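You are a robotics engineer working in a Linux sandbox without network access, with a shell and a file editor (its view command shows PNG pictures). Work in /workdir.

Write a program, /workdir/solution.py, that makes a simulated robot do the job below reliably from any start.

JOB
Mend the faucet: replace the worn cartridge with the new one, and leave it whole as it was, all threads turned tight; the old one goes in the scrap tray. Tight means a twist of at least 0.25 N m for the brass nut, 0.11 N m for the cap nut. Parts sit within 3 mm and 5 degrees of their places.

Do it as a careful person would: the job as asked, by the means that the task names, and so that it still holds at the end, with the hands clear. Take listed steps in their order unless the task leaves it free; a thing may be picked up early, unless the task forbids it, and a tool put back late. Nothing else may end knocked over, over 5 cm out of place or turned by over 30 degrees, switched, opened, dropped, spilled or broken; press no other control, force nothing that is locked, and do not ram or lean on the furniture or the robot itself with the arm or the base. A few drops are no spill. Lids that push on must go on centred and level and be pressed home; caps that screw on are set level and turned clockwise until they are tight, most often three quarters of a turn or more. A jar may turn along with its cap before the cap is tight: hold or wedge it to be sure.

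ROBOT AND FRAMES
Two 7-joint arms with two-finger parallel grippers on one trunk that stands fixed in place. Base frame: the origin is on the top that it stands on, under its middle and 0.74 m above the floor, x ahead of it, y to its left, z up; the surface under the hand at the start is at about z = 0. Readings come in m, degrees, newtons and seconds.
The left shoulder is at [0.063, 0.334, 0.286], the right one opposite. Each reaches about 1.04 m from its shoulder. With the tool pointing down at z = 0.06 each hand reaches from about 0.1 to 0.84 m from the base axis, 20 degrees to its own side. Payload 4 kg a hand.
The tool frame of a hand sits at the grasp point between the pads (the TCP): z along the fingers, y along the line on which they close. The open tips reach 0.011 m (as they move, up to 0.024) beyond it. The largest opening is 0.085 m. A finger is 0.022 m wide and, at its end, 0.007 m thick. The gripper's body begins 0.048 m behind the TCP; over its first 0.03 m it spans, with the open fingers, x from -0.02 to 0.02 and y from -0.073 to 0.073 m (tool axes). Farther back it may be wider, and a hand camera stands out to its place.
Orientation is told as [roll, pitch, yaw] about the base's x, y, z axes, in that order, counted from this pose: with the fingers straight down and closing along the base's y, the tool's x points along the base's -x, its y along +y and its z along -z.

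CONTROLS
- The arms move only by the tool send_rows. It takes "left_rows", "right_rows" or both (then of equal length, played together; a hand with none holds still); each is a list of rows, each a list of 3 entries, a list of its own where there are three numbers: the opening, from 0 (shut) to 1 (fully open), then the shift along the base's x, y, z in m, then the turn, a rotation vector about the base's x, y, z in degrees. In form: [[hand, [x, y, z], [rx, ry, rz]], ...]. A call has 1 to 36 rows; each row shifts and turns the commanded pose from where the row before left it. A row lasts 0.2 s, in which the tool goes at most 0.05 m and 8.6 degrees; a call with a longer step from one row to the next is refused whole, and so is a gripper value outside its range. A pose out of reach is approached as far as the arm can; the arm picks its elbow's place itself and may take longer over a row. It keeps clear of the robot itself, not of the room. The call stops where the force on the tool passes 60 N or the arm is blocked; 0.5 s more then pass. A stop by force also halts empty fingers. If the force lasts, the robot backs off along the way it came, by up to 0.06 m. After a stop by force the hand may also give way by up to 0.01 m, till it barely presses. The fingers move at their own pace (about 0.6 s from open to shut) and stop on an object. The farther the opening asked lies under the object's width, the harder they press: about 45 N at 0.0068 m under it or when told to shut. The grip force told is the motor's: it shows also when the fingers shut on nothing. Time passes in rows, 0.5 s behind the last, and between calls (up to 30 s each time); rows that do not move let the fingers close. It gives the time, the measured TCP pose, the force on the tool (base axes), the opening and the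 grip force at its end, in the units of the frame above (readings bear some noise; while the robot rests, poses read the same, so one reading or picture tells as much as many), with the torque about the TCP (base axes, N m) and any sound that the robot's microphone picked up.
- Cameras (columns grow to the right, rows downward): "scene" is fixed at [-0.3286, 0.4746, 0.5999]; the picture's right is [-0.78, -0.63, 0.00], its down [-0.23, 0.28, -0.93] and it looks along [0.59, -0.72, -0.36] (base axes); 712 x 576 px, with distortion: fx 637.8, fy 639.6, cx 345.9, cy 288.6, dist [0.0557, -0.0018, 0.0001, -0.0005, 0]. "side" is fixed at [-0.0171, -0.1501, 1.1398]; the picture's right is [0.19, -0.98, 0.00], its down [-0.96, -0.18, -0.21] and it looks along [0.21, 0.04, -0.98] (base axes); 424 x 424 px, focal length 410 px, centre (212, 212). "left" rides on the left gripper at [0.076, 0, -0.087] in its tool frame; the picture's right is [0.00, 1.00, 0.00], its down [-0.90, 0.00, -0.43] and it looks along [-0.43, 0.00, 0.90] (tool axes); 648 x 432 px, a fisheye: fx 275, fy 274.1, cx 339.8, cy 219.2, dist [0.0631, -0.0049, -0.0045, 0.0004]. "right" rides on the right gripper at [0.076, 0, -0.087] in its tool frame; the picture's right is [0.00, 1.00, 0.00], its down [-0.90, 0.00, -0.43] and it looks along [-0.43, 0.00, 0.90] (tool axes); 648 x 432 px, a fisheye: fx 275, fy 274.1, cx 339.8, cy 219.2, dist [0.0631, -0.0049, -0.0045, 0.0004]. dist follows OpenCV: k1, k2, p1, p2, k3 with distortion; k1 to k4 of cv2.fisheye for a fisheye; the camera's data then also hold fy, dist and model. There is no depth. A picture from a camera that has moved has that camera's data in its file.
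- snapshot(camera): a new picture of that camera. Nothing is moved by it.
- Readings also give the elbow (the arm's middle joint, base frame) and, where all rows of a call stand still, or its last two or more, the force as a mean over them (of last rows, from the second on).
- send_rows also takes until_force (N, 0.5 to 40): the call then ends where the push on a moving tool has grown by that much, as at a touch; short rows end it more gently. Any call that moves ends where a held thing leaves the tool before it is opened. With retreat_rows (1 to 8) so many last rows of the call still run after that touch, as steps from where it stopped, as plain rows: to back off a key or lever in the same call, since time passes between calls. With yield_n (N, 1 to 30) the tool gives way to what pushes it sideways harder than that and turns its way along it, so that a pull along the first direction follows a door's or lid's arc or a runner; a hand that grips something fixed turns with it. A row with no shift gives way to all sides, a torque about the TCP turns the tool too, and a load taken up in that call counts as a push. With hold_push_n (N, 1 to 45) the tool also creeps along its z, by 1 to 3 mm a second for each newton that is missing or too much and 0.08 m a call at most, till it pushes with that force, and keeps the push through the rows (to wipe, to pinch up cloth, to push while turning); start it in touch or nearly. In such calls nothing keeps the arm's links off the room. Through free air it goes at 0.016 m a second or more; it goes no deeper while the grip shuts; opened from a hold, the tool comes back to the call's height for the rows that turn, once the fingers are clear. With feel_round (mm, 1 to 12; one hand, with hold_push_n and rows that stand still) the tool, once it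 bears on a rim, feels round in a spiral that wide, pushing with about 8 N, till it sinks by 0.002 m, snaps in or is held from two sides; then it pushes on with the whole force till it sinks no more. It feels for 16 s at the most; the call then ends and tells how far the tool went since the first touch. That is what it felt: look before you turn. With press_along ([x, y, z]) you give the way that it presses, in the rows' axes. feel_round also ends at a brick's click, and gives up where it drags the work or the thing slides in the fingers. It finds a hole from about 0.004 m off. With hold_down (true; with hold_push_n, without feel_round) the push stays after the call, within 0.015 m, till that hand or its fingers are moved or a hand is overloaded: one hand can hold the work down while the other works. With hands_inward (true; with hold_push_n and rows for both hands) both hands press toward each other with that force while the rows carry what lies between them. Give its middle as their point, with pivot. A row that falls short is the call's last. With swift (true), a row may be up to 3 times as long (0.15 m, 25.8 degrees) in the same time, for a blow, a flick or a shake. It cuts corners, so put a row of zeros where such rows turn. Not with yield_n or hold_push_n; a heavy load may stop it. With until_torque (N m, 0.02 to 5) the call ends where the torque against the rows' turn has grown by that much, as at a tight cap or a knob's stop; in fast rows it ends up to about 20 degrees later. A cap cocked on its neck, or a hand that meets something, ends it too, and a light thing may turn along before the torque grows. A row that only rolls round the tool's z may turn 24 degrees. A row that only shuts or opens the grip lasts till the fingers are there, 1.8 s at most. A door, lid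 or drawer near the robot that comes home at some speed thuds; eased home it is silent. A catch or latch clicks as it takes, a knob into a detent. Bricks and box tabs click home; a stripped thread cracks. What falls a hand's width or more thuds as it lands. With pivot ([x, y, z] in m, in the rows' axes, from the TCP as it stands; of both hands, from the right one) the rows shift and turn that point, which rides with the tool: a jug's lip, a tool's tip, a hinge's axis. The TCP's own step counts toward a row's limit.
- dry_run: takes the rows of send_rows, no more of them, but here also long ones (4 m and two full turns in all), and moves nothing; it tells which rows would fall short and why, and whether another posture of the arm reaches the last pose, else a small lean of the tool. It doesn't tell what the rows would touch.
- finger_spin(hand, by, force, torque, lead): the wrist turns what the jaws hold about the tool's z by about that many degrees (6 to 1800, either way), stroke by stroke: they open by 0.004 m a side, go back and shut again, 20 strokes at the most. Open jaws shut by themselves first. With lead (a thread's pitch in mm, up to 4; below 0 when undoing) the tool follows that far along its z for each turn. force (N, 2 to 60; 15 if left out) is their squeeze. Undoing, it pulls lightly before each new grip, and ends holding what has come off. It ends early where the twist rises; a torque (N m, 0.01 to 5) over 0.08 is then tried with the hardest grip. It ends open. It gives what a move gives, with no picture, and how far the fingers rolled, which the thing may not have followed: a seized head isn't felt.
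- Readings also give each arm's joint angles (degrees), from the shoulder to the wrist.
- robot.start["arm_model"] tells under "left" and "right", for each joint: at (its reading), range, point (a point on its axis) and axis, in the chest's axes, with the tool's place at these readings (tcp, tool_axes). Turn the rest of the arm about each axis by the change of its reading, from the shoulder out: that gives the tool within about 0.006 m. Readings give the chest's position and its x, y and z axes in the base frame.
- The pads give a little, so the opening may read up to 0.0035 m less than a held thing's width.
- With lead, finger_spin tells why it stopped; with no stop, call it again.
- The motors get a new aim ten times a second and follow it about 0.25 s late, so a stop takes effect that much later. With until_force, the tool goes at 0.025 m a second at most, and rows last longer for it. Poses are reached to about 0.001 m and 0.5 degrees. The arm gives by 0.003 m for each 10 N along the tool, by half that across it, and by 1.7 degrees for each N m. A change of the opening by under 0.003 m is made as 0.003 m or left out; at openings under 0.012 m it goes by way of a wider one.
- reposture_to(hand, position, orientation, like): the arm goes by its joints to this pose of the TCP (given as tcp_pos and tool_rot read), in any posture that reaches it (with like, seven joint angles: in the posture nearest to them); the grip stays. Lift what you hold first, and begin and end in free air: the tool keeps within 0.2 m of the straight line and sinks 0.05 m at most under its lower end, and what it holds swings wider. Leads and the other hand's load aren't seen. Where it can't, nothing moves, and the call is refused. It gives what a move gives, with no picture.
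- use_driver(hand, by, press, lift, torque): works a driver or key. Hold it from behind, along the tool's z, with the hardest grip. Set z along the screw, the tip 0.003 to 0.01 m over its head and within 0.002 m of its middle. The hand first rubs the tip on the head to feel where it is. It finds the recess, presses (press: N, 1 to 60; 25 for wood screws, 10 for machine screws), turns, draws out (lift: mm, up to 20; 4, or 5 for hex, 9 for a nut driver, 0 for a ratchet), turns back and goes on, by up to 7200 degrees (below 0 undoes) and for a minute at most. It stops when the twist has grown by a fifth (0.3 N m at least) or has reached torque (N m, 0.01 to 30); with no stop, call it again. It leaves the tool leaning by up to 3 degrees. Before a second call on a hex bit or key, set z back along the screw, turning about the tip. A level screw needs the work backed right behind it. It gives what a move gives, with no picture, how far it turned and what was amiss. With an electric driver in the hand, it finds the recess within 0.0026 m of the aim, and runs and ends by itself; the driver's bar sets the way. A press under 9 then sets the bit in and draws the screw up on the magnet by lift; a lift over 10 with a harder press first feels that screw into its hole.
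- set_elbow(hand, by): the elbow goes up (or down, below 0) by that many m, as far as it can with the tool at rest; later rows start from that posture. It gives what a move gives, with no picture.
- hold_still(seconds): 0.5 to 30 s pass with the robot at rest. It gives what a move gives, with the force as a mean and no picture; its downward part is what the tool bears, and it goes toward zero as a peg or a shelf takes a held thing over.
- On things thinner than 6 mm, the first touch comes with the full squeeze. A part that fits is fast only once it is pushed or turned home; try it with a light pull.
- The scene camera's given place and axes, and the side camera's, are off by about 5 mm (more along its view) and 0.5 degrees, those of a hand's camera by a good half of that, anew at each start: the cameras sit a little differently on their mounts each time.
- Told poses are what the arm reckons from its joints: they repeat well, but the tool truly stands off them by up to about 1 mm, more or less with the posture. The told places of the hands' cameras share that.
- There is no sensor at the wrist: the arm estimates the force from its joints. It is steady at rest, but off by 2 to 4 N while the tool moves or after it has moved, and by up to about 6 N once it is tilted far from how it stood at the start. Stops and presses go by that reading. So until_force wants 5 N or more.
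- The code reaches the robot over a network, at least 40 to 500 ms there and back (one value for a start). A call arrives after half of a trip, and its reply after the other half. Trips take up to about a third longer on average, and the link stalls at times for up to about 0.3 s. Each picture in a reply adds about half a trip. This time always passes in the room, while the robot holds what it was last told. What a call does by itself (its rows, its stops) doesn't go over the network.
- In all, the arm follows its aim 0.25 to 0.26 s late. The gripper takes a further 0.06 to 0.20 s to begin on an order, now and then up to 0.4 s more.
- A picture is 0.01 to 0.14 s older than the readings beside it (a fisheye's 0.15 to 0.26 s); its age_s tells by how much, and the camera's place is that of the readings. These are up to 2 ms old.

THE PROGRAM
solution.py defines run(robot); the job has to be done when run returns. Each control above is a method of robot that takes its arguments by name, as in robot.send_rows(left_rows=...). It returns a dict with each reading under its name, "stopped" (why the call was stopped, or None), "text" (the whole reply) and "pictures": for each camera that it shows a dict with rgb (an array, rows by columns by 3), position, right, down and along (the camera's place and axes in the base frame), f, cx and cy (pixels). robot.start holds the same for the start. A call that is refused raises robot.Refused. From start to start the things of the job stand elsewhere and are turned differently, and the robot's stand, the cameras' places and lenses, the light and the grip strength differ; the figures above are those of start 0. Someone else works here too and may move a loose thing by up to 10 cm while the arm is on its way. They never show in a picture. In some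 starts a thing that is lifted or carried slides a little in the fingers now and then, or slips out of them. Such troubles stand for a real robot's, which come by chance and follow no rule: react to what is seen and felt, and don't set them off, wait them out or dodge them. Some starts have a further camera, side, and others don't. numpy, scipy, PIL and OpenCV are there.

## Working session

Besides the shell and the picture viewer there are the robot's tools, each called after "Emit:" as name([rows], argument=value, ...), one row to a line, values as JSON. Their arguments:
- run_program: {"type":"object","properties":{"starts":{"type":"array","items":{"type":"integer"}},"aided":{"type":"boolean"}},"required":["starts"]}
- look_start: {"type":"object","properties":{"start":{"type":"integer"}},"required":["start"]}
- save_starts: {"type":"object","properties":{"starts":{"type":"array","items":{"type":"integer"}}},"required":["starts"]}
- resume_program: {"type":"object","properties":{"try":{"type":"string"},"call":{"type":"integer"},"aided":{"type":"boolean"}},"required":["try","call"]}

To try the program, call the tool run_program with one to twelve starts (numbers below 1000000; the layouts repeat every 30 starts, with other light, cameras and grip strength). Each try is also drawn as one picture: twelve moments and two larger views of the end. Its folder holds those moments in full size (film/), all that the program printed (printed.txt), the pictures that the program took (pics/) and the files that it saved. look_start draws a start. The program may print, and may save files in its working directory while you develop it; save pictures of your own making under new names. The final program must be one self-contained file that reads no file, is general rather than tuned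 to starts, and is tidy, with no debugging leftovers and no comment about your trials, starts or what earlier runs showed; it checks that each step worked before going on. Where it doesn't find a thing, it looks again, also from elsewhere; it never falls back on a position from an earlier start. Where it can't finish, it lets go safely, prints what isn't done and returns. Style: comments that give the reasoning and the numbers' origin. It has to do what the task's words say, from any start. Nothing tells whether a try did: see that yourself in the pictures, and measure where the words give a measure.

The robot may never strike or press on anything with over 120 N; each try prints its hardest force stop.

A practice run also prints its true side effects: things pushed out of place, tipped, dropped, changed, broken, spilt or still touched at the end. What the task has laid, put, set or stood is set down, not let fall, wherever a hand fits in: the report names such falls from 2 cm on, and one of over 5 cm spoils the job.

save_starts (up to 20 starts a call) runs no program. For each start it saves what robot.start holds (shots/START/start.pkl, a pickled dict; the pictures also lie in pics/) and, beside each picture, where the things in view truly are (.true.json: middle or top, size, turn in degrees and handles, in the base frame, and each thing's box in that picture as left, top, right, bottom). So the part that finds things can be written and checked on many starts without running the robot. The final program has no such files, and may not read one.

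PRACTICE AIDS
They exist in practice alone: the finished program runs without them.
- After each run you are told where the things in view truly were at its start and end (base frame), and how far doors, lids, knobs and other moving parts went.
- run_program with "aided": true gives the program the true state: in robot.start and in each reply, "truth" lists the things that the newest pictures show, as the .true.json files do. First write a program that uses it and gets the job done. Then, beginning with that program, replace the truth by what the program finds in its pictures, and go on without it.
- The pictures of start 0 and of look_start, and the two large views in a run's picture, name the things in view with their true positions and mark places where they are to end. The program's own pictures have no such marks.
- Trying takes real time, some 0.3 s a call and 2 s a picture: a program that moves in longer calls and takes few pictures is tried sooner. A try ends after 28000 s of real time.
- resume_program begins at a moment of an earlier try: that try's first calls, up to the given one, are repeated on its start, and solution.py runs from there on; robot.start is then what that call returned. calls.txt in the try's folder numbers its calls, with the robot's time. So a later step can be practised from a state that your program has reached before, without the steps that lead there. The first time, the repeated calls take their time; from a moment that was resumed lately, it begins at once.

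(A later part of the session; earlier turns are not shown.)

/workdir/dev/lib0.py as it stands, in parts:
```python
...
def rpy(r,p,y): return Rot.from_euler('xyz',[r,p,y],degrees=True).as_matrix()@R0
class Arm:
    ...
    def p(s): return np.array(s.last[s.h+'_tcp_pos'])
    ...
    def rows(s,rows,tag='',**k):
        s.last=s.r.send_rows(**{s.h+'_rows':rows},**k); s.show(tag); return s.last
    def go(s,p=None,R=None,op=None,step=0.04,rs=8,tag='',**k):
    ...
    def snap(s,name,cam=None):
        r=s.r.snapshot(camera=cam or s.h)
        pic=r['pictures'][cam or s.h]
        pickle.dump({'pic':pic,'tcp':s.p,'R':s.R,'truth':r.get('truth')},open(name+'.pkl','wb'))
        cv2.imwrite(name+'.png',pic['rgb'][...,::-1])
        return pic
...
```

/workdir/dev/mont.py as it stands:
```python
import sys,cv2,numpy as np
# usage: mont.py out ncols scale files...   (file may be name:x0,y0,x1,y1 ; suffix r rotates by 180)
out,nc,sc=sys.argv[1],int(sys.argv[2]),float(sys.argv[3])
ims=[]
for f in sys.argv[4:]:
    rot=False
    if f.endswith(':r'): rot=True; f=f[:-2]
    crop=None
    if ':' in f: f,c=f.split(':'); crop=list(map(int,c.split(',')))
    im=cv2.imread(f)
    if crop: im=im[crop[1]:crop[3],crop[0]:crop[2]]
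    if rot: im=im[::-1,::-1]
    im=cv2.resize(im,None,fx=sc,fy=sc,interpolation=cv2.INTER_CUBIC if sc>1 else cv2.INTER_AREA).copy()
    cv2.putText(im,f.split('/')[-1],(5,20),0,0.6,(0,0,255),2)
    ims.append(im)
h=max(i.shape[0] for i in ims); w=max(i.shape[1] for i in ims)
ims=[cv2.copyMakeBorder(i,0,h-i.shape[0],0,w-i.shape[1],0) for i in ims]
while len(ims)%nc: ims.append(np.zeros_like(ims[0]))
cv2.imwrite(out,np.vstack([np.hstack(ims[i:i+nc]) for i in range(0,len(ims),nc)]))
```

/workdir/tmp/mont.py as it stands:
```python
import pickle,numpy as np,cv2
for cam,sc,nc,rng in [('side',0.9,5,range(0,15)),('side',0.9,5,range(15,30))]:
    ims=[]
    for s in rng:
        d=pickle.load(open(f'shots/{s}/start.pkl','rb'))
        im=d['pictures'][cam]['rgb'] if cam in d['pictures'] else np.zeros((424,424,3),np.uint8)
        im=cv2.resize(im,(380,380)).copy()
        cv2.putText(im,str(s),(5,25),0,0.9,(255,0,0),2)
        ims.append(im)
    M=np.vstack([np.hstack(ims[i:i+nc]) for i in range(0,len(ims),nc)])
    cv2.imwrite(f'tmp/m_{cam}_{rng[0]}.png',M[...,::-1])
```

```bash
cd /workdir; cat > dev/e4.py <<'E'
def tips(w): return 0.011+0.0131/0.0139*(np.sqrt(0.05715**2-(w/2-0.005)**2)-0.0431)
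def roll(a,deg,dz=0,tag='roll',step=24,**k):
    n=int(np.ceil(abs(deg)/step))
    a.rows([[a.op,[0,0,dz/n],[0,0,deg/n]]]*n,tag,**k); a.extra()
def j7(a): return a.last['right_joint angles'][-1]
def park(a,xy,ztcp,w,R,name):
    a.go([a.p[0],a.p[1],0.28],R,rs=8)
    a.go([xy[0],xy[1],0.28],R); a.snap(name+'_held')
    a.go([xy[0],xy[1],ztcp+0.006],R)
    a.go([xy[0],xy[1],ztcp-0.006],R,step=0.003,until_force=6,tag='down')
    a.grip(w+0.016); a.go([xy[0],xy[1],ztcp+0.04],R); a.snap(name+'_parked')
    a.go([xy[0],xy[1],0.28],R)
def undo(a,w,pitch,name,maxs=6):
    for i in range(maxs):
        a.op=min(1,(w+0.012)/0.085); a.grip(w+0.012)
        roll(a,-165-j7(a),tag='back')
        a.grip(w-0.008)
        roll(a,330,dz=pitch*330/360,tag='undo')
        a.snap(f'{name}_{i}')
        f0=a.last['right_wrist_force'][2]
        a.rows([[a.op,[0,0,0.003],[0,0,0]]],'pull')
        if a.last['right_wrist_force'][2]>f0-4: 
            a.rows([[a.op,[0,0,0.003],[0,0,0]]],'pull2')
            if a.last['right_wrist_force'][2]>f0-4: return
            a.rows([[a.op,[0,0,-0.003],[0,0,0]]],'unpull')
        a.rows([[a.op,[0,0,-0.003],[0,0,0]]],'unpull')
def run(robot):
    a=Arm(robot,'right'); c=np.array([0.325,-0.1]); R=rpy(0,0,-90)
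    undo(a,0.027,0.001,'cap')
    a.go([*c,0.26],a.R); roll(a,49-j7(a))
    park(a,(0.45,-0.30),0.026,0.027,R,'cap')
    a.go([*c,0.28],R,op=0.056/0.085); a.go([*c,0.215],R); a.snap('lever0')
    z=0.166+tips(0.04)
    a.go([*c,z],R); a.grip(0.03); a.snap('lever1')
    a.go([*c,z+0.004],R,step=0.002,tag='lift'); a.go([*c,z+0.012],R,step=0.004,tag='lift'); a.go([*c,z+0.05],R,step=0.01,until_force=40)
    park(a,(0.45,-0.20),z-0.163,0.04,R,'lever')
    a.go([*c,0.28],R,op=0.07/0.085); a.go([*c,0.215],R); a.snap('dome0')
    z=0.133+tips(0.055)
    a.go([*c,z],R); a.grip(0.05); a.snap('dome1')
    a.go([*c,z+0.004],R,step=0.002,tag='lift'); a.go([*c,z+0.012],R,step=0.004,tag='lift'); a.go([*c,z+0.03],R,step=0.01,until_force=40); a.go([*c,z+0.08],R,step=0.01)
    park(a,(0.45,-0.39),z-0.129,0.055,R,'dome')
    a.go([*c,0.28],R,op=0.07/0.085); a.go([*c,0.215],R); a.snap('nut0')
    a.go([*c,0.17],R); a.snap('nut1')
E
cat dev/lib0.py dev/e4.py > solution.py
```

```text
(no output)
```

Emit:
resume_program(try="004_start7", call=28, aided=true)

```text
start 7: the program ran to its end; ended at 198 s after 74 calls; force stops 0; side effects: none; picture: runs/006_start7/film.png
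truly, at the start (base frame, m): new cartridge middle [0.217, -0.103, 0.05], turned 168.0 degrees; trim dome middle [0.325, -0.1, 0.145], turned -90.0 degrees; faucet lever middle [0.325, -0.062, 0.176], turned -90.0 degrees; cap nut middle [0.325, -0.1, 0.197], turned -90.0 degrees; scrap top [0.319, -0.324, 0.004], turned -156.0 degrees; leaflet middle [0.62, 0.212, 0.133], turned -90.0 degrees; scrap tray middle [0.319, -0.324, 0.016], turned -156.0 degrees
truly, at the end (base frame, m): new cartridge middle [0.217, -0.103, 0.05], turned 168.0 degrees; brass nut middle [0.325, -0.1, 0.139], turned -90.0 degrees; trim dome middle [0.451, -0.391, 0.016], turned -90.0 degrees; faucet lever middle [0.45, -0.161, 0.013], turned -90.0 degrees; cap nut middle [0.45, -0.3, 0.008], turned -3.0 degrees; worn cartridge middle [0.325, -0.1, 0.148], turned -90.0 degrees; scrap top [0.319, -0.324, 0.004], turned -156.0 degrees; scrap tray middle [0.319, -0.324, 0.016], turned -156.0 degrees; leaflet middle [0.62, 0.212, 0.133], turned -90.0 degrees
90.4] F [0.1, 0.5, -0.4] T [-0.16, -0.05, -0.11] op 0.0547 g 22.9 j7 88.9 
down t 187.4 p [0.4505, -0.3902, 0.024] r [0.2, -0.2, -89.8] F [-0.1, 0.0, -1.0] T [0.01, 0.12, 0.01] op 0.0547 g 22.9 j7 88.3 stopped in row 5 (right hand): the force on the tool changed by as much as was asked; the commanded pose now lies on the row's line, as far along as the tool got
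grip t 188.4 p [0.4505, -0.3902, 0.024] r [0.2, -0.2, -89.8] F [0.1, -0.1, -1.2] T [0.01, 0.1, 0.01] op 0.0707 g 0.1 j7 88.3 
     | right joints allow a turn about the tool's z of: [340.0, -140.0]
 t 190.0 p [0.4504, -0.3899, 0.0629] r [-0.5, 0.1, -90.3] F [1.0, -0.3, -1.3] T [-0.04, 0.19, -0.18] op 0.0707 g 0.0 j7 89.1 
     T new cartridge [0.217, -0.103, 0.05] [0.035, 0.035, 0.1] 168.0 0 [0.0, 0.1]
     T trim dome [0.451, -0.391, 0.016] [0.055, 0.055, 0.032] -90.0 0 [0.0, 0.032]
     T faucet lever [0.45, -0.161, 0.013] [0.115, 0.04, 0.026] -90.0 0 [0.0, 0.026]
     T cap nut [0.45, -0.3, 0.008] [0.027, 0.027, 0.015] -3.0 0 [0.0, 0.015]
 t 192.0 p [0.4489, -0.3898, 0.281] r [0.2, 0.2, -89.9] F [-0.6, 0.1, -2.4] T [-0.15, -0.16, -0.16] op 0.0707 g 0.0 j7 95.3 
 t 195.0 p [0.3258, -0.1009, 0.2804] r [0.3, -0.1, -89.8] F [-0.3, 0.0, -1.4] T [-0.12, -0.06, -0.14] op 0.0707 g 0.0 j7 43.0 
 t 196.1 p [0.3244, -0.0996, 0.2144] r [-0.2, -0.3, -89.9] F [0.0, -0.9, 0.5] T [0.21, -0.02, -0.1] op 0.0707 g 0.2 j7 39.1 
     T new cartridge [0.217, -0.103, 0.05] [0.035, 0.035, 0.1] 168.0 0 [0.0, 0.1]
     T brass nut [0.325, -0.1, 0.139] [0.048, 0.048, 0.018] -90.0 0 [0.13, 0.148]
     T trim dome [0.451, -0.391, 0.016] [0.055, 0.055, 0.032] -90.0 0 [0.0, 0.032]
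     T faucet lever [0.45, -0.161, 0.013] [0.115, 0.04, 0.026] -90.0 0 [0.0, 0.026]
     T cap nut [0.45, -0.3, 0.008] [0.027, 0.027, 0.015] -3.0 0 [0.0, 0.015]
     T worn cartridge [0.325, -0.1, 0.148] [0.035, 0.035, 0.1] -90.0 0 [0.098, 0.198]
 t 197.3 p [0.3252, -0.1, 0.1702] r [-0.1, 0.0, -90.2] F [0.2, 0.2, -0.4] T [-0.1, 0.07, -0.05] op 0.0707 g 0.0 j7 35.9 
     T new cartridge [0.217, -0.103, 0.05] [0.035, 0.035, 0.1] 168.0 0 [0.0, 0.1]
     T brass nut [0.325, -0.1, 0.139] [0.048, 0.048, 0.018] -90.0 0 [0.13, 0.148]
     T trim dome [0.451, -0.391, 0.016] [0.055, 0.055, 0.032] -90.0 0 [0.0, 0.032]
     T faucet lever [0.45, -0.161, 0.013] [0.115, 0.04, 0.026] -90.0 0 [0.0, 0.026]
     T cap nut [0.45, -0.3, 0.008] [0.027, 0.027, 0.015] -3.0 0 [0.0, 0.015]
     T worn cartridge [0.325, -0.1, 0.148] [0.035, 0.035, 0.1] -90.0 0 [0.098, 0.198]
```

```bash
cd /workdir; grep -v 'allow a turn\|T new cart' runs/006_start7/printed.txt | sed 's/stopped in row.*/STOP/' | awk '!(/^     T/ && seen[$0]++)'
```

```text
grip t 86.0 p [0.3246, -0.0997, 0.2169] r [-0.3, -0.1, 89.7] F [0.4, 1.2, -1.8] T [-0.21, -0.02, -0.31] op 0.0408 g 0.1 j7 175.4 
back t 91.1 p [0.324, -0.0993, 0.2175] r [-0.3, -0.2, 109.2] F [0.3, -0.1, -1.1] T [-0.15, 0.0, -0.19] op 0.0408 g 0.1 j7 -57.8 
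grip t 92.9 p [0.3248, -0.099, 0.217] r [0.0, -0.4, 109.4] F [-1.8, 2.8, -0.9] T [-0.21, -0.05, -0.2] op 0.0264 g 45.2 j7 -57.7 
undo t 97.7 p [0.3249, -0.0993, 0.2178] r [-0.2, -0.4, 79.5] F [-2.1, 0.7, -6.3] T [-0.25, 0.03, -0.09] op 0.0264 g 45.8 j7 151.5 
     T trim dome [0.325, -0.1, 0.145] [0.055, 0.055, 0.032] -90.0 0 [0.129, 0.161]
     T faucet lever [0.325, -0.062, 0.176] [0.115, 0.04, 0.026] -90.0 0 [0.163, 0.189]
     T cap nut [0.325, -0.1, 0.199] [0.027, 0.027, 0.015] -119.0 0 [0.191, 0.206]
pull t 98.7 p [0.3248, -0.0992, 0.2178] r [-0.3, -0.4, 79.3] F [-0.8, 1.5, -11.0] T [-0.23, -0.06, -0.07] op 0.0264 g 45.2 j7 151.2 
unpull t 99.5 p [0.3248, -0.0992, 0.2178] r [-0.3, -0.4, 79.2] F [-0.8, 0.5, -6.1] T [-0.26, -0.02, -0.09] op 0.0264 g 44.9 j7 151.2 
grip t 100.8 p [0.3247, -0.0991, 0.2188] r [-0.3, -0.4, 79.2] F [-0.3, 0.3, -1.9] T [-0.1, -0.15, 0.01] op 0.0393 g 0.1 j7 151.3 
back t 105.4 p [0.3246, -0.0991, 0.2179] r [-0.4, 0.1, 122.8] F [-0.1, 0.8, -0.7] T [-0.18, -0.14, -0.01] op 0.0393 g 0.1 j7 -42.9 
grip t 107.0 p [0.3247, -0.0994, 0.2187] r [-0.3, 0.1, 122.9] F [-0.2, 0.5, -0.6] T [-0.17, -0.07, -0.03] op 0.0269 g 46.2 j7 -42.9 
undo t 111.9 p [0.3246, -0.0998, 0.2195] r [-0.6, -0.3, 93.2] F [-4.8, 0.9, -2.3] T [0.11, -0.37, -0.13] op 0.0269 g 45.7 j7 162.9 
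     T cap nut [0.325, -0.1, 0.2] [0.027, 0.027, 0.015] -149.0 0 [0.192, 0.207]
pull t 112.9 p [0.3247, -0.0998, 0.2195] r [-0.5, -0.3, 93.2] F [-4.2, 2.1, -9.3] T [0.16, -0.41, -0.13] op 0.0269 g 45.6 j7 162.9 
unpull t 113.7 p [0.3247, -0.0998, 0.2194] r [-0.5, -0.3, 93.2] F [-4.7, 0.7, -2.2] T [0.12, -0.37, -0.12] op 0.0269 g 45.7 j7 162.9 
grip t 115.2 p [0.3246, -0.0998, 0.2199] r [-0.5, -0.2, 93.3] F [-0.4, 0.3, -0.7] T [-0.09, -0.13, -0.17] op 0.0388 g 0.0 j7 163.1 
back t 120.0 p [0.3243, -0.0999, 0.2195] r [-0.2, 0.2, 124.5] F [-0.2, 0.4, -0.8] T [-0.19, -0.08, -0.09] op 0.0388 g 0.1 j7 -44.9 
grip t 121.6 p [0.3249, -0.0997, 0.2205] r [-0.3, -0.4, 124.7] F [0.3, 0.8, 1.6] T [-0.25, 0.09, -0.2] op 0.0269 g 45.7 j7 -44.6 
undo t 126.4 p [0.3252, -0.0998, 0.221] r [-0.1, -0.3, 94.9] F [-0.6, -0.2, -1.4] T [-0.2, -0.06, 0.1] op 0.0269 g 46.2 j7 163.9 
     T cap nut [0.325, -0.1, 0.2] [0.027, 0.027, 0.015] -178.0 0 [0.192, 0.208]
pull t 127.4 p [0.3247, -0.0996, 0.2242] r [-0.1, -0.2, 94.7] F [-0.1, 0.2, -1.2] T [-0.16, -0.14, -0.07] op 0.0269 g 46.1 j7 163.9 
pull2 t 128.2 p [0.3249, -0.0998, 0.2271] r [-0.1, -0.2, 94.7] F [1.2, 0.0, -1.4] T [-0.11, 0.09, -0.3] op 0.0269 g 46.2 j7 164.0 
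 t 129.1 p [0.3245, -0.0994, 0.2605] r [-0.1, -0.3, 94.7] F [0.4, 0.5, -1.4] T [-0.23, -0.01, -0.27] op 0.0269 g 45.9 j7 165.8 
roll t 131.1 p [0.3253, -0.0997, 0.2601] r [-0.3, -0.1, -22.2] F [-0.7, 0.9, -1.9] T [-0.12, -0.26, -0.28] op 0.0269 g 45.4 j7 107.4 
 t 133.5 p [0.3245, -0.0996, 0.2798] r [0.0, -0.2, -89.5] F [0.4, 0.0, -2.0] T [-0.01, 0.14, -0.3] op 0.0269 g 46.0 j7 43.9 
 t 136.1 p [0.4498, -0.2997, 0.2795] r [-0.1, 0.3, -90.3] F [0.2, 0.0, -0.6] T [-0.12, -0.15, -0.16] op 0.0269 g 45.6 j7 81.6 
     T cap nut [0.45, -0.3, 0.259] [0.027, 0.027, 0.015] -3.0 0 [0.251, 0.266]
     T worn cartridge [0.325, -0.1, 0.148] [0.035, 0.035, 0.1] -90.0 0 [0.098, 0.198]
 t 139.1 p [0.45, -0.3006, 0.0329] r [0.2, 0.0, -89.8] F [0.3, 0.1, -2.1] T [-0.17, -0.18, -0.04] op 0.0269 g 45.7 j7 72.9 
down t 140.5 p [0.4505, -0.3005, 0.0284] r [0.2, 0.0, -89.8] F [1.0, 0.8, 0.3] T [-0.29, 0.19, -0.08] op 0.0269 g 45.7 j7 72.8 STOP
grip t 141.7 p [0.4504, -0.3005, 0.0283] r [0.2, 0.0, -89.8] F [0.9, 0.9, -0.2] T [-0.31, 0.18, -0.09] op 0.0428 g 0.1 j7 72.7 
 t 142.5 p [0.449, -0.2997, 0.0664] r [-0.2, -0.2, -90.4] F [-0.4, -0.4, -1.4] T [0.06, -0.25, -0.21] op 0.0428 g 0.1 j7 73.4 
     T cap nut [0.45, -0.3, 0.008] [0.027, 0.027, 0.015] -3.0 0 [0.0, 0.015]
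 t 144.7 p [0.4506, -0.2997, 0.2797] r [-0.1, 0.1, -89.7] F [-0.6, 0.3, -1.6] T [-0.11, -0.1, -0.12] op 0.0428 g 0.2 j7 81.3 
 t 146.6 p [0.3248, -0.1, 0.2799] r [0.0, -0.2, -89.8] F [0.5, -0.2, -1.6] T [0.01, -0.09, 0.02] op 0.0568 g 0.1 j7 43.4 
 t 147.7 p [0.3259, -0.0993, 0.2153] r [-0.1, -0.2, -90.3] F [-1.2, -0.2, -0.5] T [0.06, -0.07, -0.05] op 0.0568 g 0.1 j7 39.7 
 t 148.7 p [0.3244, -0.1006, 0.1888] r [0.2, 0.5, -89.8] F [0.9, -0.2, -0.9] T [-0.04, 0.06, -0.07] op 0.0568 g 0.0 j7 39.1 
grip t 149.9 p [0.3248, -0.1016, 0.1886] r [0.3, 0.5, -89.8] F [1.9, -2.1, 0.1] T [-0.2, 0.01, -0.06] op 0.0399 g 43.5 j7 39.1 
lift t 151.4 p [0.3244, -0.1005, 0.1922] r [0.0, -0.5, -90.3] F [1.2, -3.6, -1.9] T [-0.23, -0.11, -0.21] op 0.0399 g 44.2 j7 37.9 
lift t 152.6 p [0.3246, -0.1007, 0.1987] r [-0.1, 0.2, -90.0] F [2.4, -4.4, -4.7] T [-0.28, -0.04, -0.22] op 0.0399 g 42.7 j7 39.6 
 t 155.0 p [0.3257, -0.0977, 0.2402] r [-0.1, 0.3, -89.8] F [-0.2, 0.7, -2.7] T [-0.21, 0.03, -0.1] op 0.0399 g 42.9 j7 41.9 
 t 156.5 p [0.3258, -0.0973, 0.2791] r [0.0, -0.2, -89.8] F [-0.5, 0.8, -1.9] T [-0.3, -0.07, -0.03] op 0.0399 g 44.3 j7 42.8 
 t 158.3 p [0.4498, -0.2003, 0.2804] r [0.0, 0.0, -90.3] F [-0.4, 0.2, -2.0] T [-0.14, -0.09, -0.29] op 0.0399 g 43.0 j7 64.5 
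     T brass nut [0.325, -0.1, 0.139] [0.048, 0.048, 0.018] -90.0 0 [0.13, 0.148]
     T faucet lever [0.45, -0.162, 0.268] [0.115, 0.04, 0.026] -90.0 0 [0.255, 0.281]
 t 161.3 p [0.4506, -0.2003, 0.0324] r [0.0, 0.0, -90.3] F [-0.3, 0.6, -2.1] T [-0.31, -0.07, -0.11] op 0.0399 g 43.4 j7 54.0 
down t 162.8 p [0.4496, -0.1996, 0.0254] r [0.0, -0.1, -89.8] F [-0.9, -0.1, -0.4] T [0.04, -0.15, -0.11] op 0.0399 g 42.9 j7 53.8 STOP
grip t 164.1 p [0.4496, -0.1997, 0.0253] r [0.0, -0.1, -89.8] F [-0.3, -0.1, -0.7] T [0.05, -0.13, -0.11] op 0.0559 g 0.1 j7 53.8 
 t 165.8 p [0.4496, -0.2002, 0.0643] r [-0.1, -0.1, -89.8] F [0.4, 0.5, -0.8] T [-0.24, 0.08, -0.31] op 0.0559 g 0.0 j7 55.6 
     T faucet lever [0.45, -0.161, 0.013] [0.115, 0.04, 0.026] -90.0 0 [0.0, 0.026]
 t 167.8 p [0.4504, -0.2, 0.2811] r [0.2, 0.5, -90.3] F [1.2, -0.7, -1.4] T [-0.04, 0.17, 0.0] op 0.0559 g 0.0 j7 64.5 
 t 169.6 p [0.3248, -0.1006, 0.2792] r [-0.1, -0.3, -89.9] F [2.0, -0.3, -0.8] T [0.26, 0.21, -0.15] op 0.07 g 0.1 j7 43.0 
 t 170.8 p [0.3258, -0.0998, 0.2155] r [-0.1, 0.2, -90.0] F [-0.3, -0.1, -0.9] T [-0.09, -0.11, -0.15] op 0.07 g 0.1 j7 40.3 
 t 172.2 p [0.3238, -0.1, 0.1525] r [0.1, -0.2, -90.0] F [-0.4, 1.0, 0.5] T [-0.22, -0.17, -0.07] op 0.07 g 0.1 j7 34.6 
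grip t 173.4 p [0.3247, -0.0996, 0.1531] r [0.3, -0.1, -90.0] F [1.7, 1.6, -0.6] T [-0.17, -0.21, 0.0] op 0.0547 g 23.1 j7 34.6 
lift t 174.6 p [0.3248, -0.0997, 0.1533] r [0.0, 0.0, -90.0] F [0.4, 1.7, -8.6] T [-0.11, -0.58, -0.1] op 0.0547 g 22.9 j7 35.2 
lift t 175.8 p [0.3249, -0.1003, 0.1683] r [-0.3, 0.1, -90.0] F [-0.2, 0.1, -1.7] T [0.0, -0.13, -0.21] op 0.0547 g 22.0 j7 36.9 
 t 177.0 p [0.3249, -0.1005, 0.1824] r [-0.1, -0.3, -90.0] F [0.5, -0.3, -1.8] T [0.05, -0.03, -0.1] op 0.0547 g 22.3 j7 37.3 
 t 178.9 p [0.3249, -0.0998, 0.2332] r [0.2, 0.4, -90.0] F [0.6, 0.6, -1.9] T [-0.13, -0.14, -0.14] op 0.0547 g 22.7 j7 41.2 
 t 179.9 p [0.325, -0.0997, 0.2802] r [0.2, -0.2, -89.9] F [0.5, 0.7, -0.8] T [-0.42, 0.13, -0.29] op 0.0547 g 21.7 j7 42.9 
 t 182.9 p [0.4495, -0.3895, 0.2799] r [-0.3, -0.2, -89.8] F [-0.2, 0.5, -2.1] T [-0.08, -0.02, -0.16] op 0.0547 g 22.5 j7 95.4 
     T trim dome [0.45, -0.39, 0.272] [0.055, 0.055, 0.032] -90.0 0 [0.256, 0.288]
 t 185.8 p [0.4507, -0.3913, 0.0306] r [0.2, 0.3, -90.4] F [0.1, 0.5, -0.4] T [-0.16, -0.05, -0.11] op 0.0547 g 22.9 j7 88.9 
down t 187.4 p [0.4505, -0.3902, 0.024] r [0.2, -0.2, -89.8] F [-0.1, 0.0, -1.0] T [0.01, 0.12, 0.01] op 0.0547 g 22.9 j7 88.3 STOP
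grip t 188.4 p [0.4505, -0.3902, 0.024] r [0.2, -0.2, -89.8] F [0.1, -0.1, -1.2] T [0.01, 0.1, 0.01] op 0.0707 g 0.1 j7 88.3 
 t 190.0 p [0.4504, -0.3899, 0.0629] r [-0.5, 0.1, -90.3] F [1.0, -0.3, -1.3] T [-0.04, 0.19, -0.18] op 0.0707 g 0.0 j7 89.1 
     T trim dome [0.451, -0.391, 0.016] [0.055, 0.055, 0.032] -90.0 0 [0.0, 0.032]
 t 192.0 p [0.4489, -0.3898, 0.281] r [0.2, 0.2, -89.9] F [-0.6, 0.1, -2.4] T [-0.15, -0.16, -0.16] op 0.0707 g 0.0 j7 95.3 
 t 195.0 p [0.3258, -0.1009, 0.2804] r [0.3, -0.1, -89.8] F [-0.3, 0.0, -1.4] T [-0.12, -0.06, -0.14] op 0.0707 g 0.0 j7 43.0 
 t 196.1 p [0.3244, -0.0996, 0.2144] r [-0.2, -0.3, -89.9] F [0.0, -0.9, 0.5] T [0.21, -0.02, -0.1] op 0.0707 g 0.2 j7 39.1 
 t 197.3 p [0.3252, -0.1, 0.1702] r [-0.1, 0.0, -90.2] F [0.2, 0.2, -0.4] T [-0.1, 0.07, -0.05] op 0.0707 g 0.0 j7 35.9 
```

```bash
cd /workdir; d=runs/006_start7; ls -ltr --time-style=full-iso $d | grep -v pkl | awk '{print $7,$9}'; python3 dev/mont.py tmp/a.png 4 2.4 $d/cap_held.png:240,140,440,340 $d/cap_parked.png:240,110,440,310 $d/lever0.png:240,130,440,330 $d/lever_held.png:240,130,440,330 $d/lever_parked.png:240,110,440,310 $d/dome0.png:240,110,440,310 $d/dome1.png:240,140,440,340 $d/dome_parked.png:240,110,440,310 $d/nut0.png:240,110,440,310 $d/nut1.png:240,140,440,340 $d/dome_held.png:240,140,440,340 $d/cap_0.png:240,140,440,340
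```

```text
 
00:00:00.000000000 film.png
00:00:00.000000000 calls.txt
16:30:54.331827895 solution.py
16:33:44.845756512 cap_0.png
16:34:34.905758623 cap_1.png
16:35:23.813760686 cap_2.png
16:36:04.093762385 cap_held.png
16:36:30.233763487 cap_parked.png
16:36:45.417764128 lever0.png
16:36:56.053764576 lever1.png
16:37:40.253766441 lever_held.png
16:38:05.109767489 lever_parked.png
16:38:17.477768011 dome0.png
16:38:25.905768366 dome1.png
16:38:58.025769721 dome_held.png
16:39:20.861770684 dome_parked.png
16:39:34.169771246 nut0.png
16:39:38.414474848 pics
16:39:38.437771426 printed.txt
16:39:38.437771426 nut1.png
16:40:16.981773051 film
```

View /workdir/tmp/a.png

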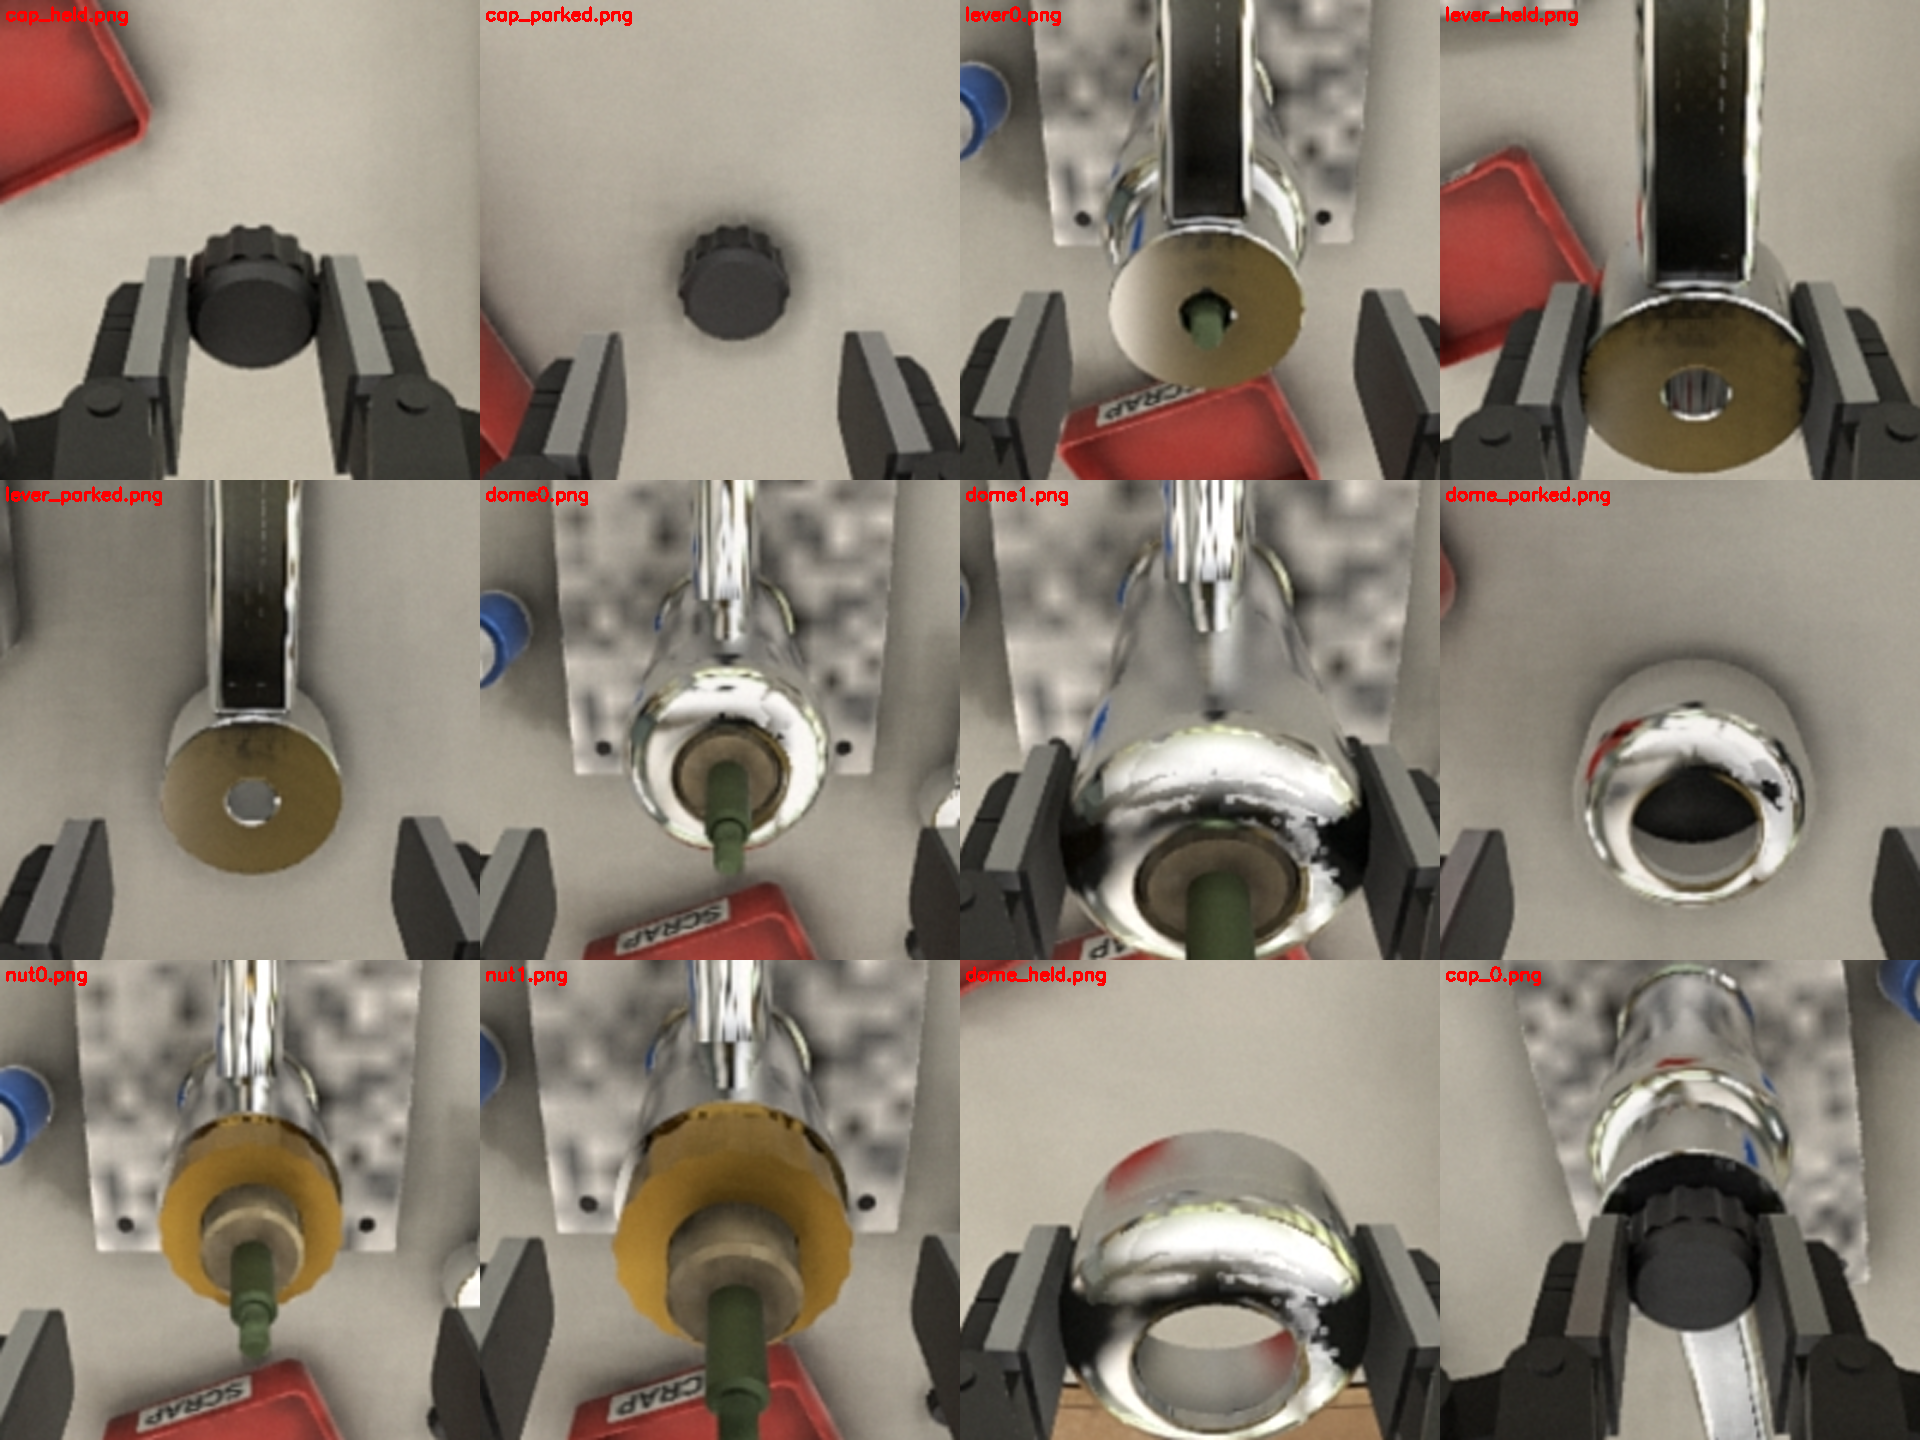

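```bash
cd /workdir; tail -3 runs/006_start7/calls.txt; cat > dev/e5.py <<'E'
def tips(w): return 0.011+0.0131/0.0139*(np.sqrt(0.05715**2-(w/2-0.005)**2)-0.0431)
def roll(a,deg,dz=0,tag='roll',step=24,**k):
    n=int(np.ceil(abs(deg)/step))
    a.rows([[a.op,[0,0,dz/n],[0,0,deg/n]]]*n,tag,**k)
    if 'short' in a.last['text'] or 'sound' in a.last['text']: a.extra()
def j7(a): return a.last['right_joint angles'][-1]
def yaw(a): return a.last['right_tool_rot'][2]
def park(a,xy,ztcp,w,R,name):
    a.go([a.p[0],a.p[1],0.28],R,rs=8)
    a.go([xy[0],xy[1],0.28],R); a.snap(name+'_held')
    a.go([xy[0],xy[1],ztcp+0.006],R)
    a.go([xy[0],xy[1],ztcp-0.006],R,step=0.003,until_force=6,tag='down')
    a.grip(w+0.016); a.go([xy[0],xy[1],ztcp+0.04],R); a.snap(name+'_parked')
    a.go([xy[0],xy[1],0.28],R)
def undo(a,w,pitch,name,maxs=8):
    a.grip(w+0.012); roll(a,-165,tag='back')
    for i in range(maxs):
        a.grip(w-0.008)
        if i==0:
            for k in range(6): roll(a,2,tag='break')
        roll(a,330,dz=pitch*330/360,tag='undo')
        a.snap(f'{name}_{i}')
        f0=a.last['right_wrist_force'][2]; z0=a.p[2]
        a.rows([[a.op,[0,0,0.003],[0,0,0]]],'pull')
        if a.p[2]>z0+0.002: return
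        a.rows([[a.op,[0,0,-0.003],[0,0,0]]],'unpull')
        a.grip(w+0.012); roll(a,-330,tag='back')
def centre(a,p,R):
    a.go(p,R)
    for i in range(2):
        if np.linalg.norm(a.p-p)>0.0005: a.go(p,R,tag='fix')
def run(robot):
    a=Arm(robot,'right'); c=np.array([0.325,-0.1]); R=rpy(0,0,-90)
    z=0.132+tips(0.048)
    centre(a,np.array([*c,z]),R)
    undo(a,0.048,0.0015,'nut')
    a.go([*c,0.235],a.R,step=0.01); roll(a,-165)
    park(a,(0.44,-0.47),z-0.13+0.003,0.048,R,'nut')
    a.go([*c,0.28],R,op=0.045/0.085); a.go([*c,0.215],R); a.snap('old0')
    z=0.147+tips(0.024)
    centre(a,np.array([*c,z]),R); a.snap('old1'); a.grip(0.015)
    for k in range(6): a.rows([[a.op,[0,0,0.002],[0,0,0]]]*2,'pull'); a.extra()
    a.go([*c,z+0.07],R,step=0.01)
    park(a,(0.319,-0.324),z-0.098+0.004,0.024,R,'old')
    a.go([*c,0.215],R); a.snap('bore0'); a.go([*c,0.16],R); a.snap('bore1'); a.go([c[0],c[1]-0.076,0.16],R); a.snap('bore2')
    n=np.array([0.217,-0.103]); Rn=rpy(0,0,-90)
    a.go([*c,0.25],R,op=0.04/0.085); a.go([*n,0.25],Rn); a.go([*n,0.12],Rn); a.snap('new0')
    centre(a,np.array([*n,z-0.098]),Rn); a.grip(0.015); a.snap('new1')
    a.go([*n,0.25],Rn); a.go([*c,0.25],R); centre(a,np.array([*c,z+0.055]),R); a.snap('new2')
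    for k in range(12):
        a.rows([[a.op,[0,0,-0.003],[0,0,0]]]*2,'ins',until_force=15); a.extra()
        if a.last['stopped']: break
    a.snap('new3')
E
cat dev/lib0.py dev/e5.py > solution.py
```

```text
100 196.2 s snapshot
101 197.3 s send_rows
102 197.4 s snapshot
```

Emit:
resume_program(try="006_start7", call=102, aided=true)

```text
start 7: the program ran to its end; ended at 353 s after 108 calls; force stops 0; side effects: mf cartridge is still touched; picture: runs/007_start7/film.png
truly, at the start (base frame, m): new cartridge middle [0.217, -0.103, 0.05], turned 168.0 degrees; trim dome middle [0.325, -0.1, 0.145], turned -90.0 degrees; faucet lever middle [0.325, -0.062, 0.176], turned -90.0 degrees; cap nut middle [0.325, -0.1, 0.197], turned -90.0 degrees; scrap top [0.319, -0.324, 0.004], turned -156.0 degrees; leaflet middle [0.62, 0.212, 0.133], turned -90.0 degrees; scrap tray middle [0.319, -0.324, 0.016], turned -156.0 degrees
truly, at the end (base frame, m): new cartridge middle [0.325, -0.1, 0.148], turned 168.0 degrees; trim dome middle [0.451, -0.391, 0.016], turned -90.0 degrees; faucet lever middle [0.45, -0.161, 0.013], turned -90.0 degrees; cap nut middle [0.45, -0.3, 0.008], turned -3.0 degrees; worn cartridge middle [0.319, -0.324, 0.054], turned -90.0 degrees; scrap top [0.319, -0.324, 0.004], turned -156.0 degrees; scrap tray middle [0.319, -0.324, 0.016], turned -156.0 degrees; leaflet middle [0.62, 0.212, 0.133], turned -90.0 degrees
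 r [-0.1, 0.2, -90.2] F [-1.3, 1.6, -0.6] T [-0.01, 0.16, 0.04] op 0.0245 g 41.7 j7 49.5 
     | right joints allow a turn about the tool's z of: [300.0, -200.0]
ins t 344.9 p [0.325, -0.0996, 0.2021] r [0.0, 0.1, -90.3] F [-0.3, 0.5, 0.2] T [0.14, 0.14, -0.01] op 0.0245 g 41.3 j7 49.2 
     | right joints allow a turn about the tool's z of: [300.0, -200.0]
ins t 345.9 p [0.3249, -0.0997, 0.1962] r [0.0, 0.1, -90.3] F [0.1, 2.0, 0.2] T [0.0, -0.11, 0.08] op 0.0245 g 41.4 j7 49.2 
     | right joints allow a turn about the tool's z of: [300.0, -200.0]
ins t 346.9 p [0.3249, -0.0995, 0.1896] r [0.0, 0.1, -90.3] F [-0.3, 2.0, 0.3] T [-0.17, 0.17, 0.16] op 0.0245 g 41.8 j7 49.2 
     | right joints allow a turn about the tool's z of: [300.0, -200.0]
ins t 347.9 p [0.3248, -0.0996, 0.184] r [0.0, 0.1, -90.3] F [-0.8, 1.5, 0.5] T [-0.09, -0.03, 0.08] op 0.0245 g 41.1 j7 49.2 
     | right joints allow a turn about the tool's z of: [300.0, -200.0]
ins t 348.9 p [0.3248, -0.0996, 0.1772] r [0.0, 0.1, -90.3] F [0.3, 1.8, -0.2] T [-0.1, 0.11, -0.01] op 0.0245 g 41.4 j7 49.1 
     | right joints allow a turn about the tool's z of: [300.0, -200.0]
ins t 350.0 p [0.325, -0.0998, 0.1721] r [0.0, 0.2, -90.3] F [-1.6, 2.0, 0.4] T [0.02, -0.03, 0.26] op 0.0245 g 41.5 j7 49.3 
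     | right joints allow a turn about the tool's z of: [300.0, -200.0]
ins t 351.0 p [0.3252, -0.0997, 0.1708] r [-0.2, 0.1, -90.2] F [-2.9, -0.1, 12.1] T [-0.09, 0.16, 0.21] op 0.0245 g 41.9 j7 49.4 
     | right joints allow a turn about the tool's z of: [300.0, -200.0]
ins t 352.4 p [0.3252, -0.0997, 0.1707] r [0.0, 0.1, -90.3] F [-0.8, 0.8, 0.9] T [-0.22, 0.15, 0.17] op 0.0245 g 41.3 j7 49.0 stopped in row 2 (right hand): the force on the tool changed by as much as was asked; the commanded pose now lies on the row's line, as far along as the tool got
     | right joints allow a turn about the tool's z of: [300.0, -200.0]
     | stopped in row 2 (right hand): the force on the tool changed by as much as was asked; the commanded pose now lies on the row's line, as far along as the tool got
     T new cartridge [0.325, -0.1, 0.148] [0.035, 0.035, 0.1] 168.0 0 [0.098, 0.198]
     T trim dome [0.451, -0.391, 0.016] [0.055, 0.055, 0.032] -90.0 0 [0.0, 0.032]
     T faucet lever [0.45, -0.161, 0.013] [0.115, 0.04, 0.026] -90.0 0 [0.0, 0.026]
     T cap nut [0.45, -0.3, 0.008] [0.027, 0.027, 0.015] -3.0 0 [0.0, 0.015]
     T worn cartridge [0.319, -0.324, 0.054] [0.035, 0.035, 0.1] -90.0 0 [0.004, 0.104]
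```

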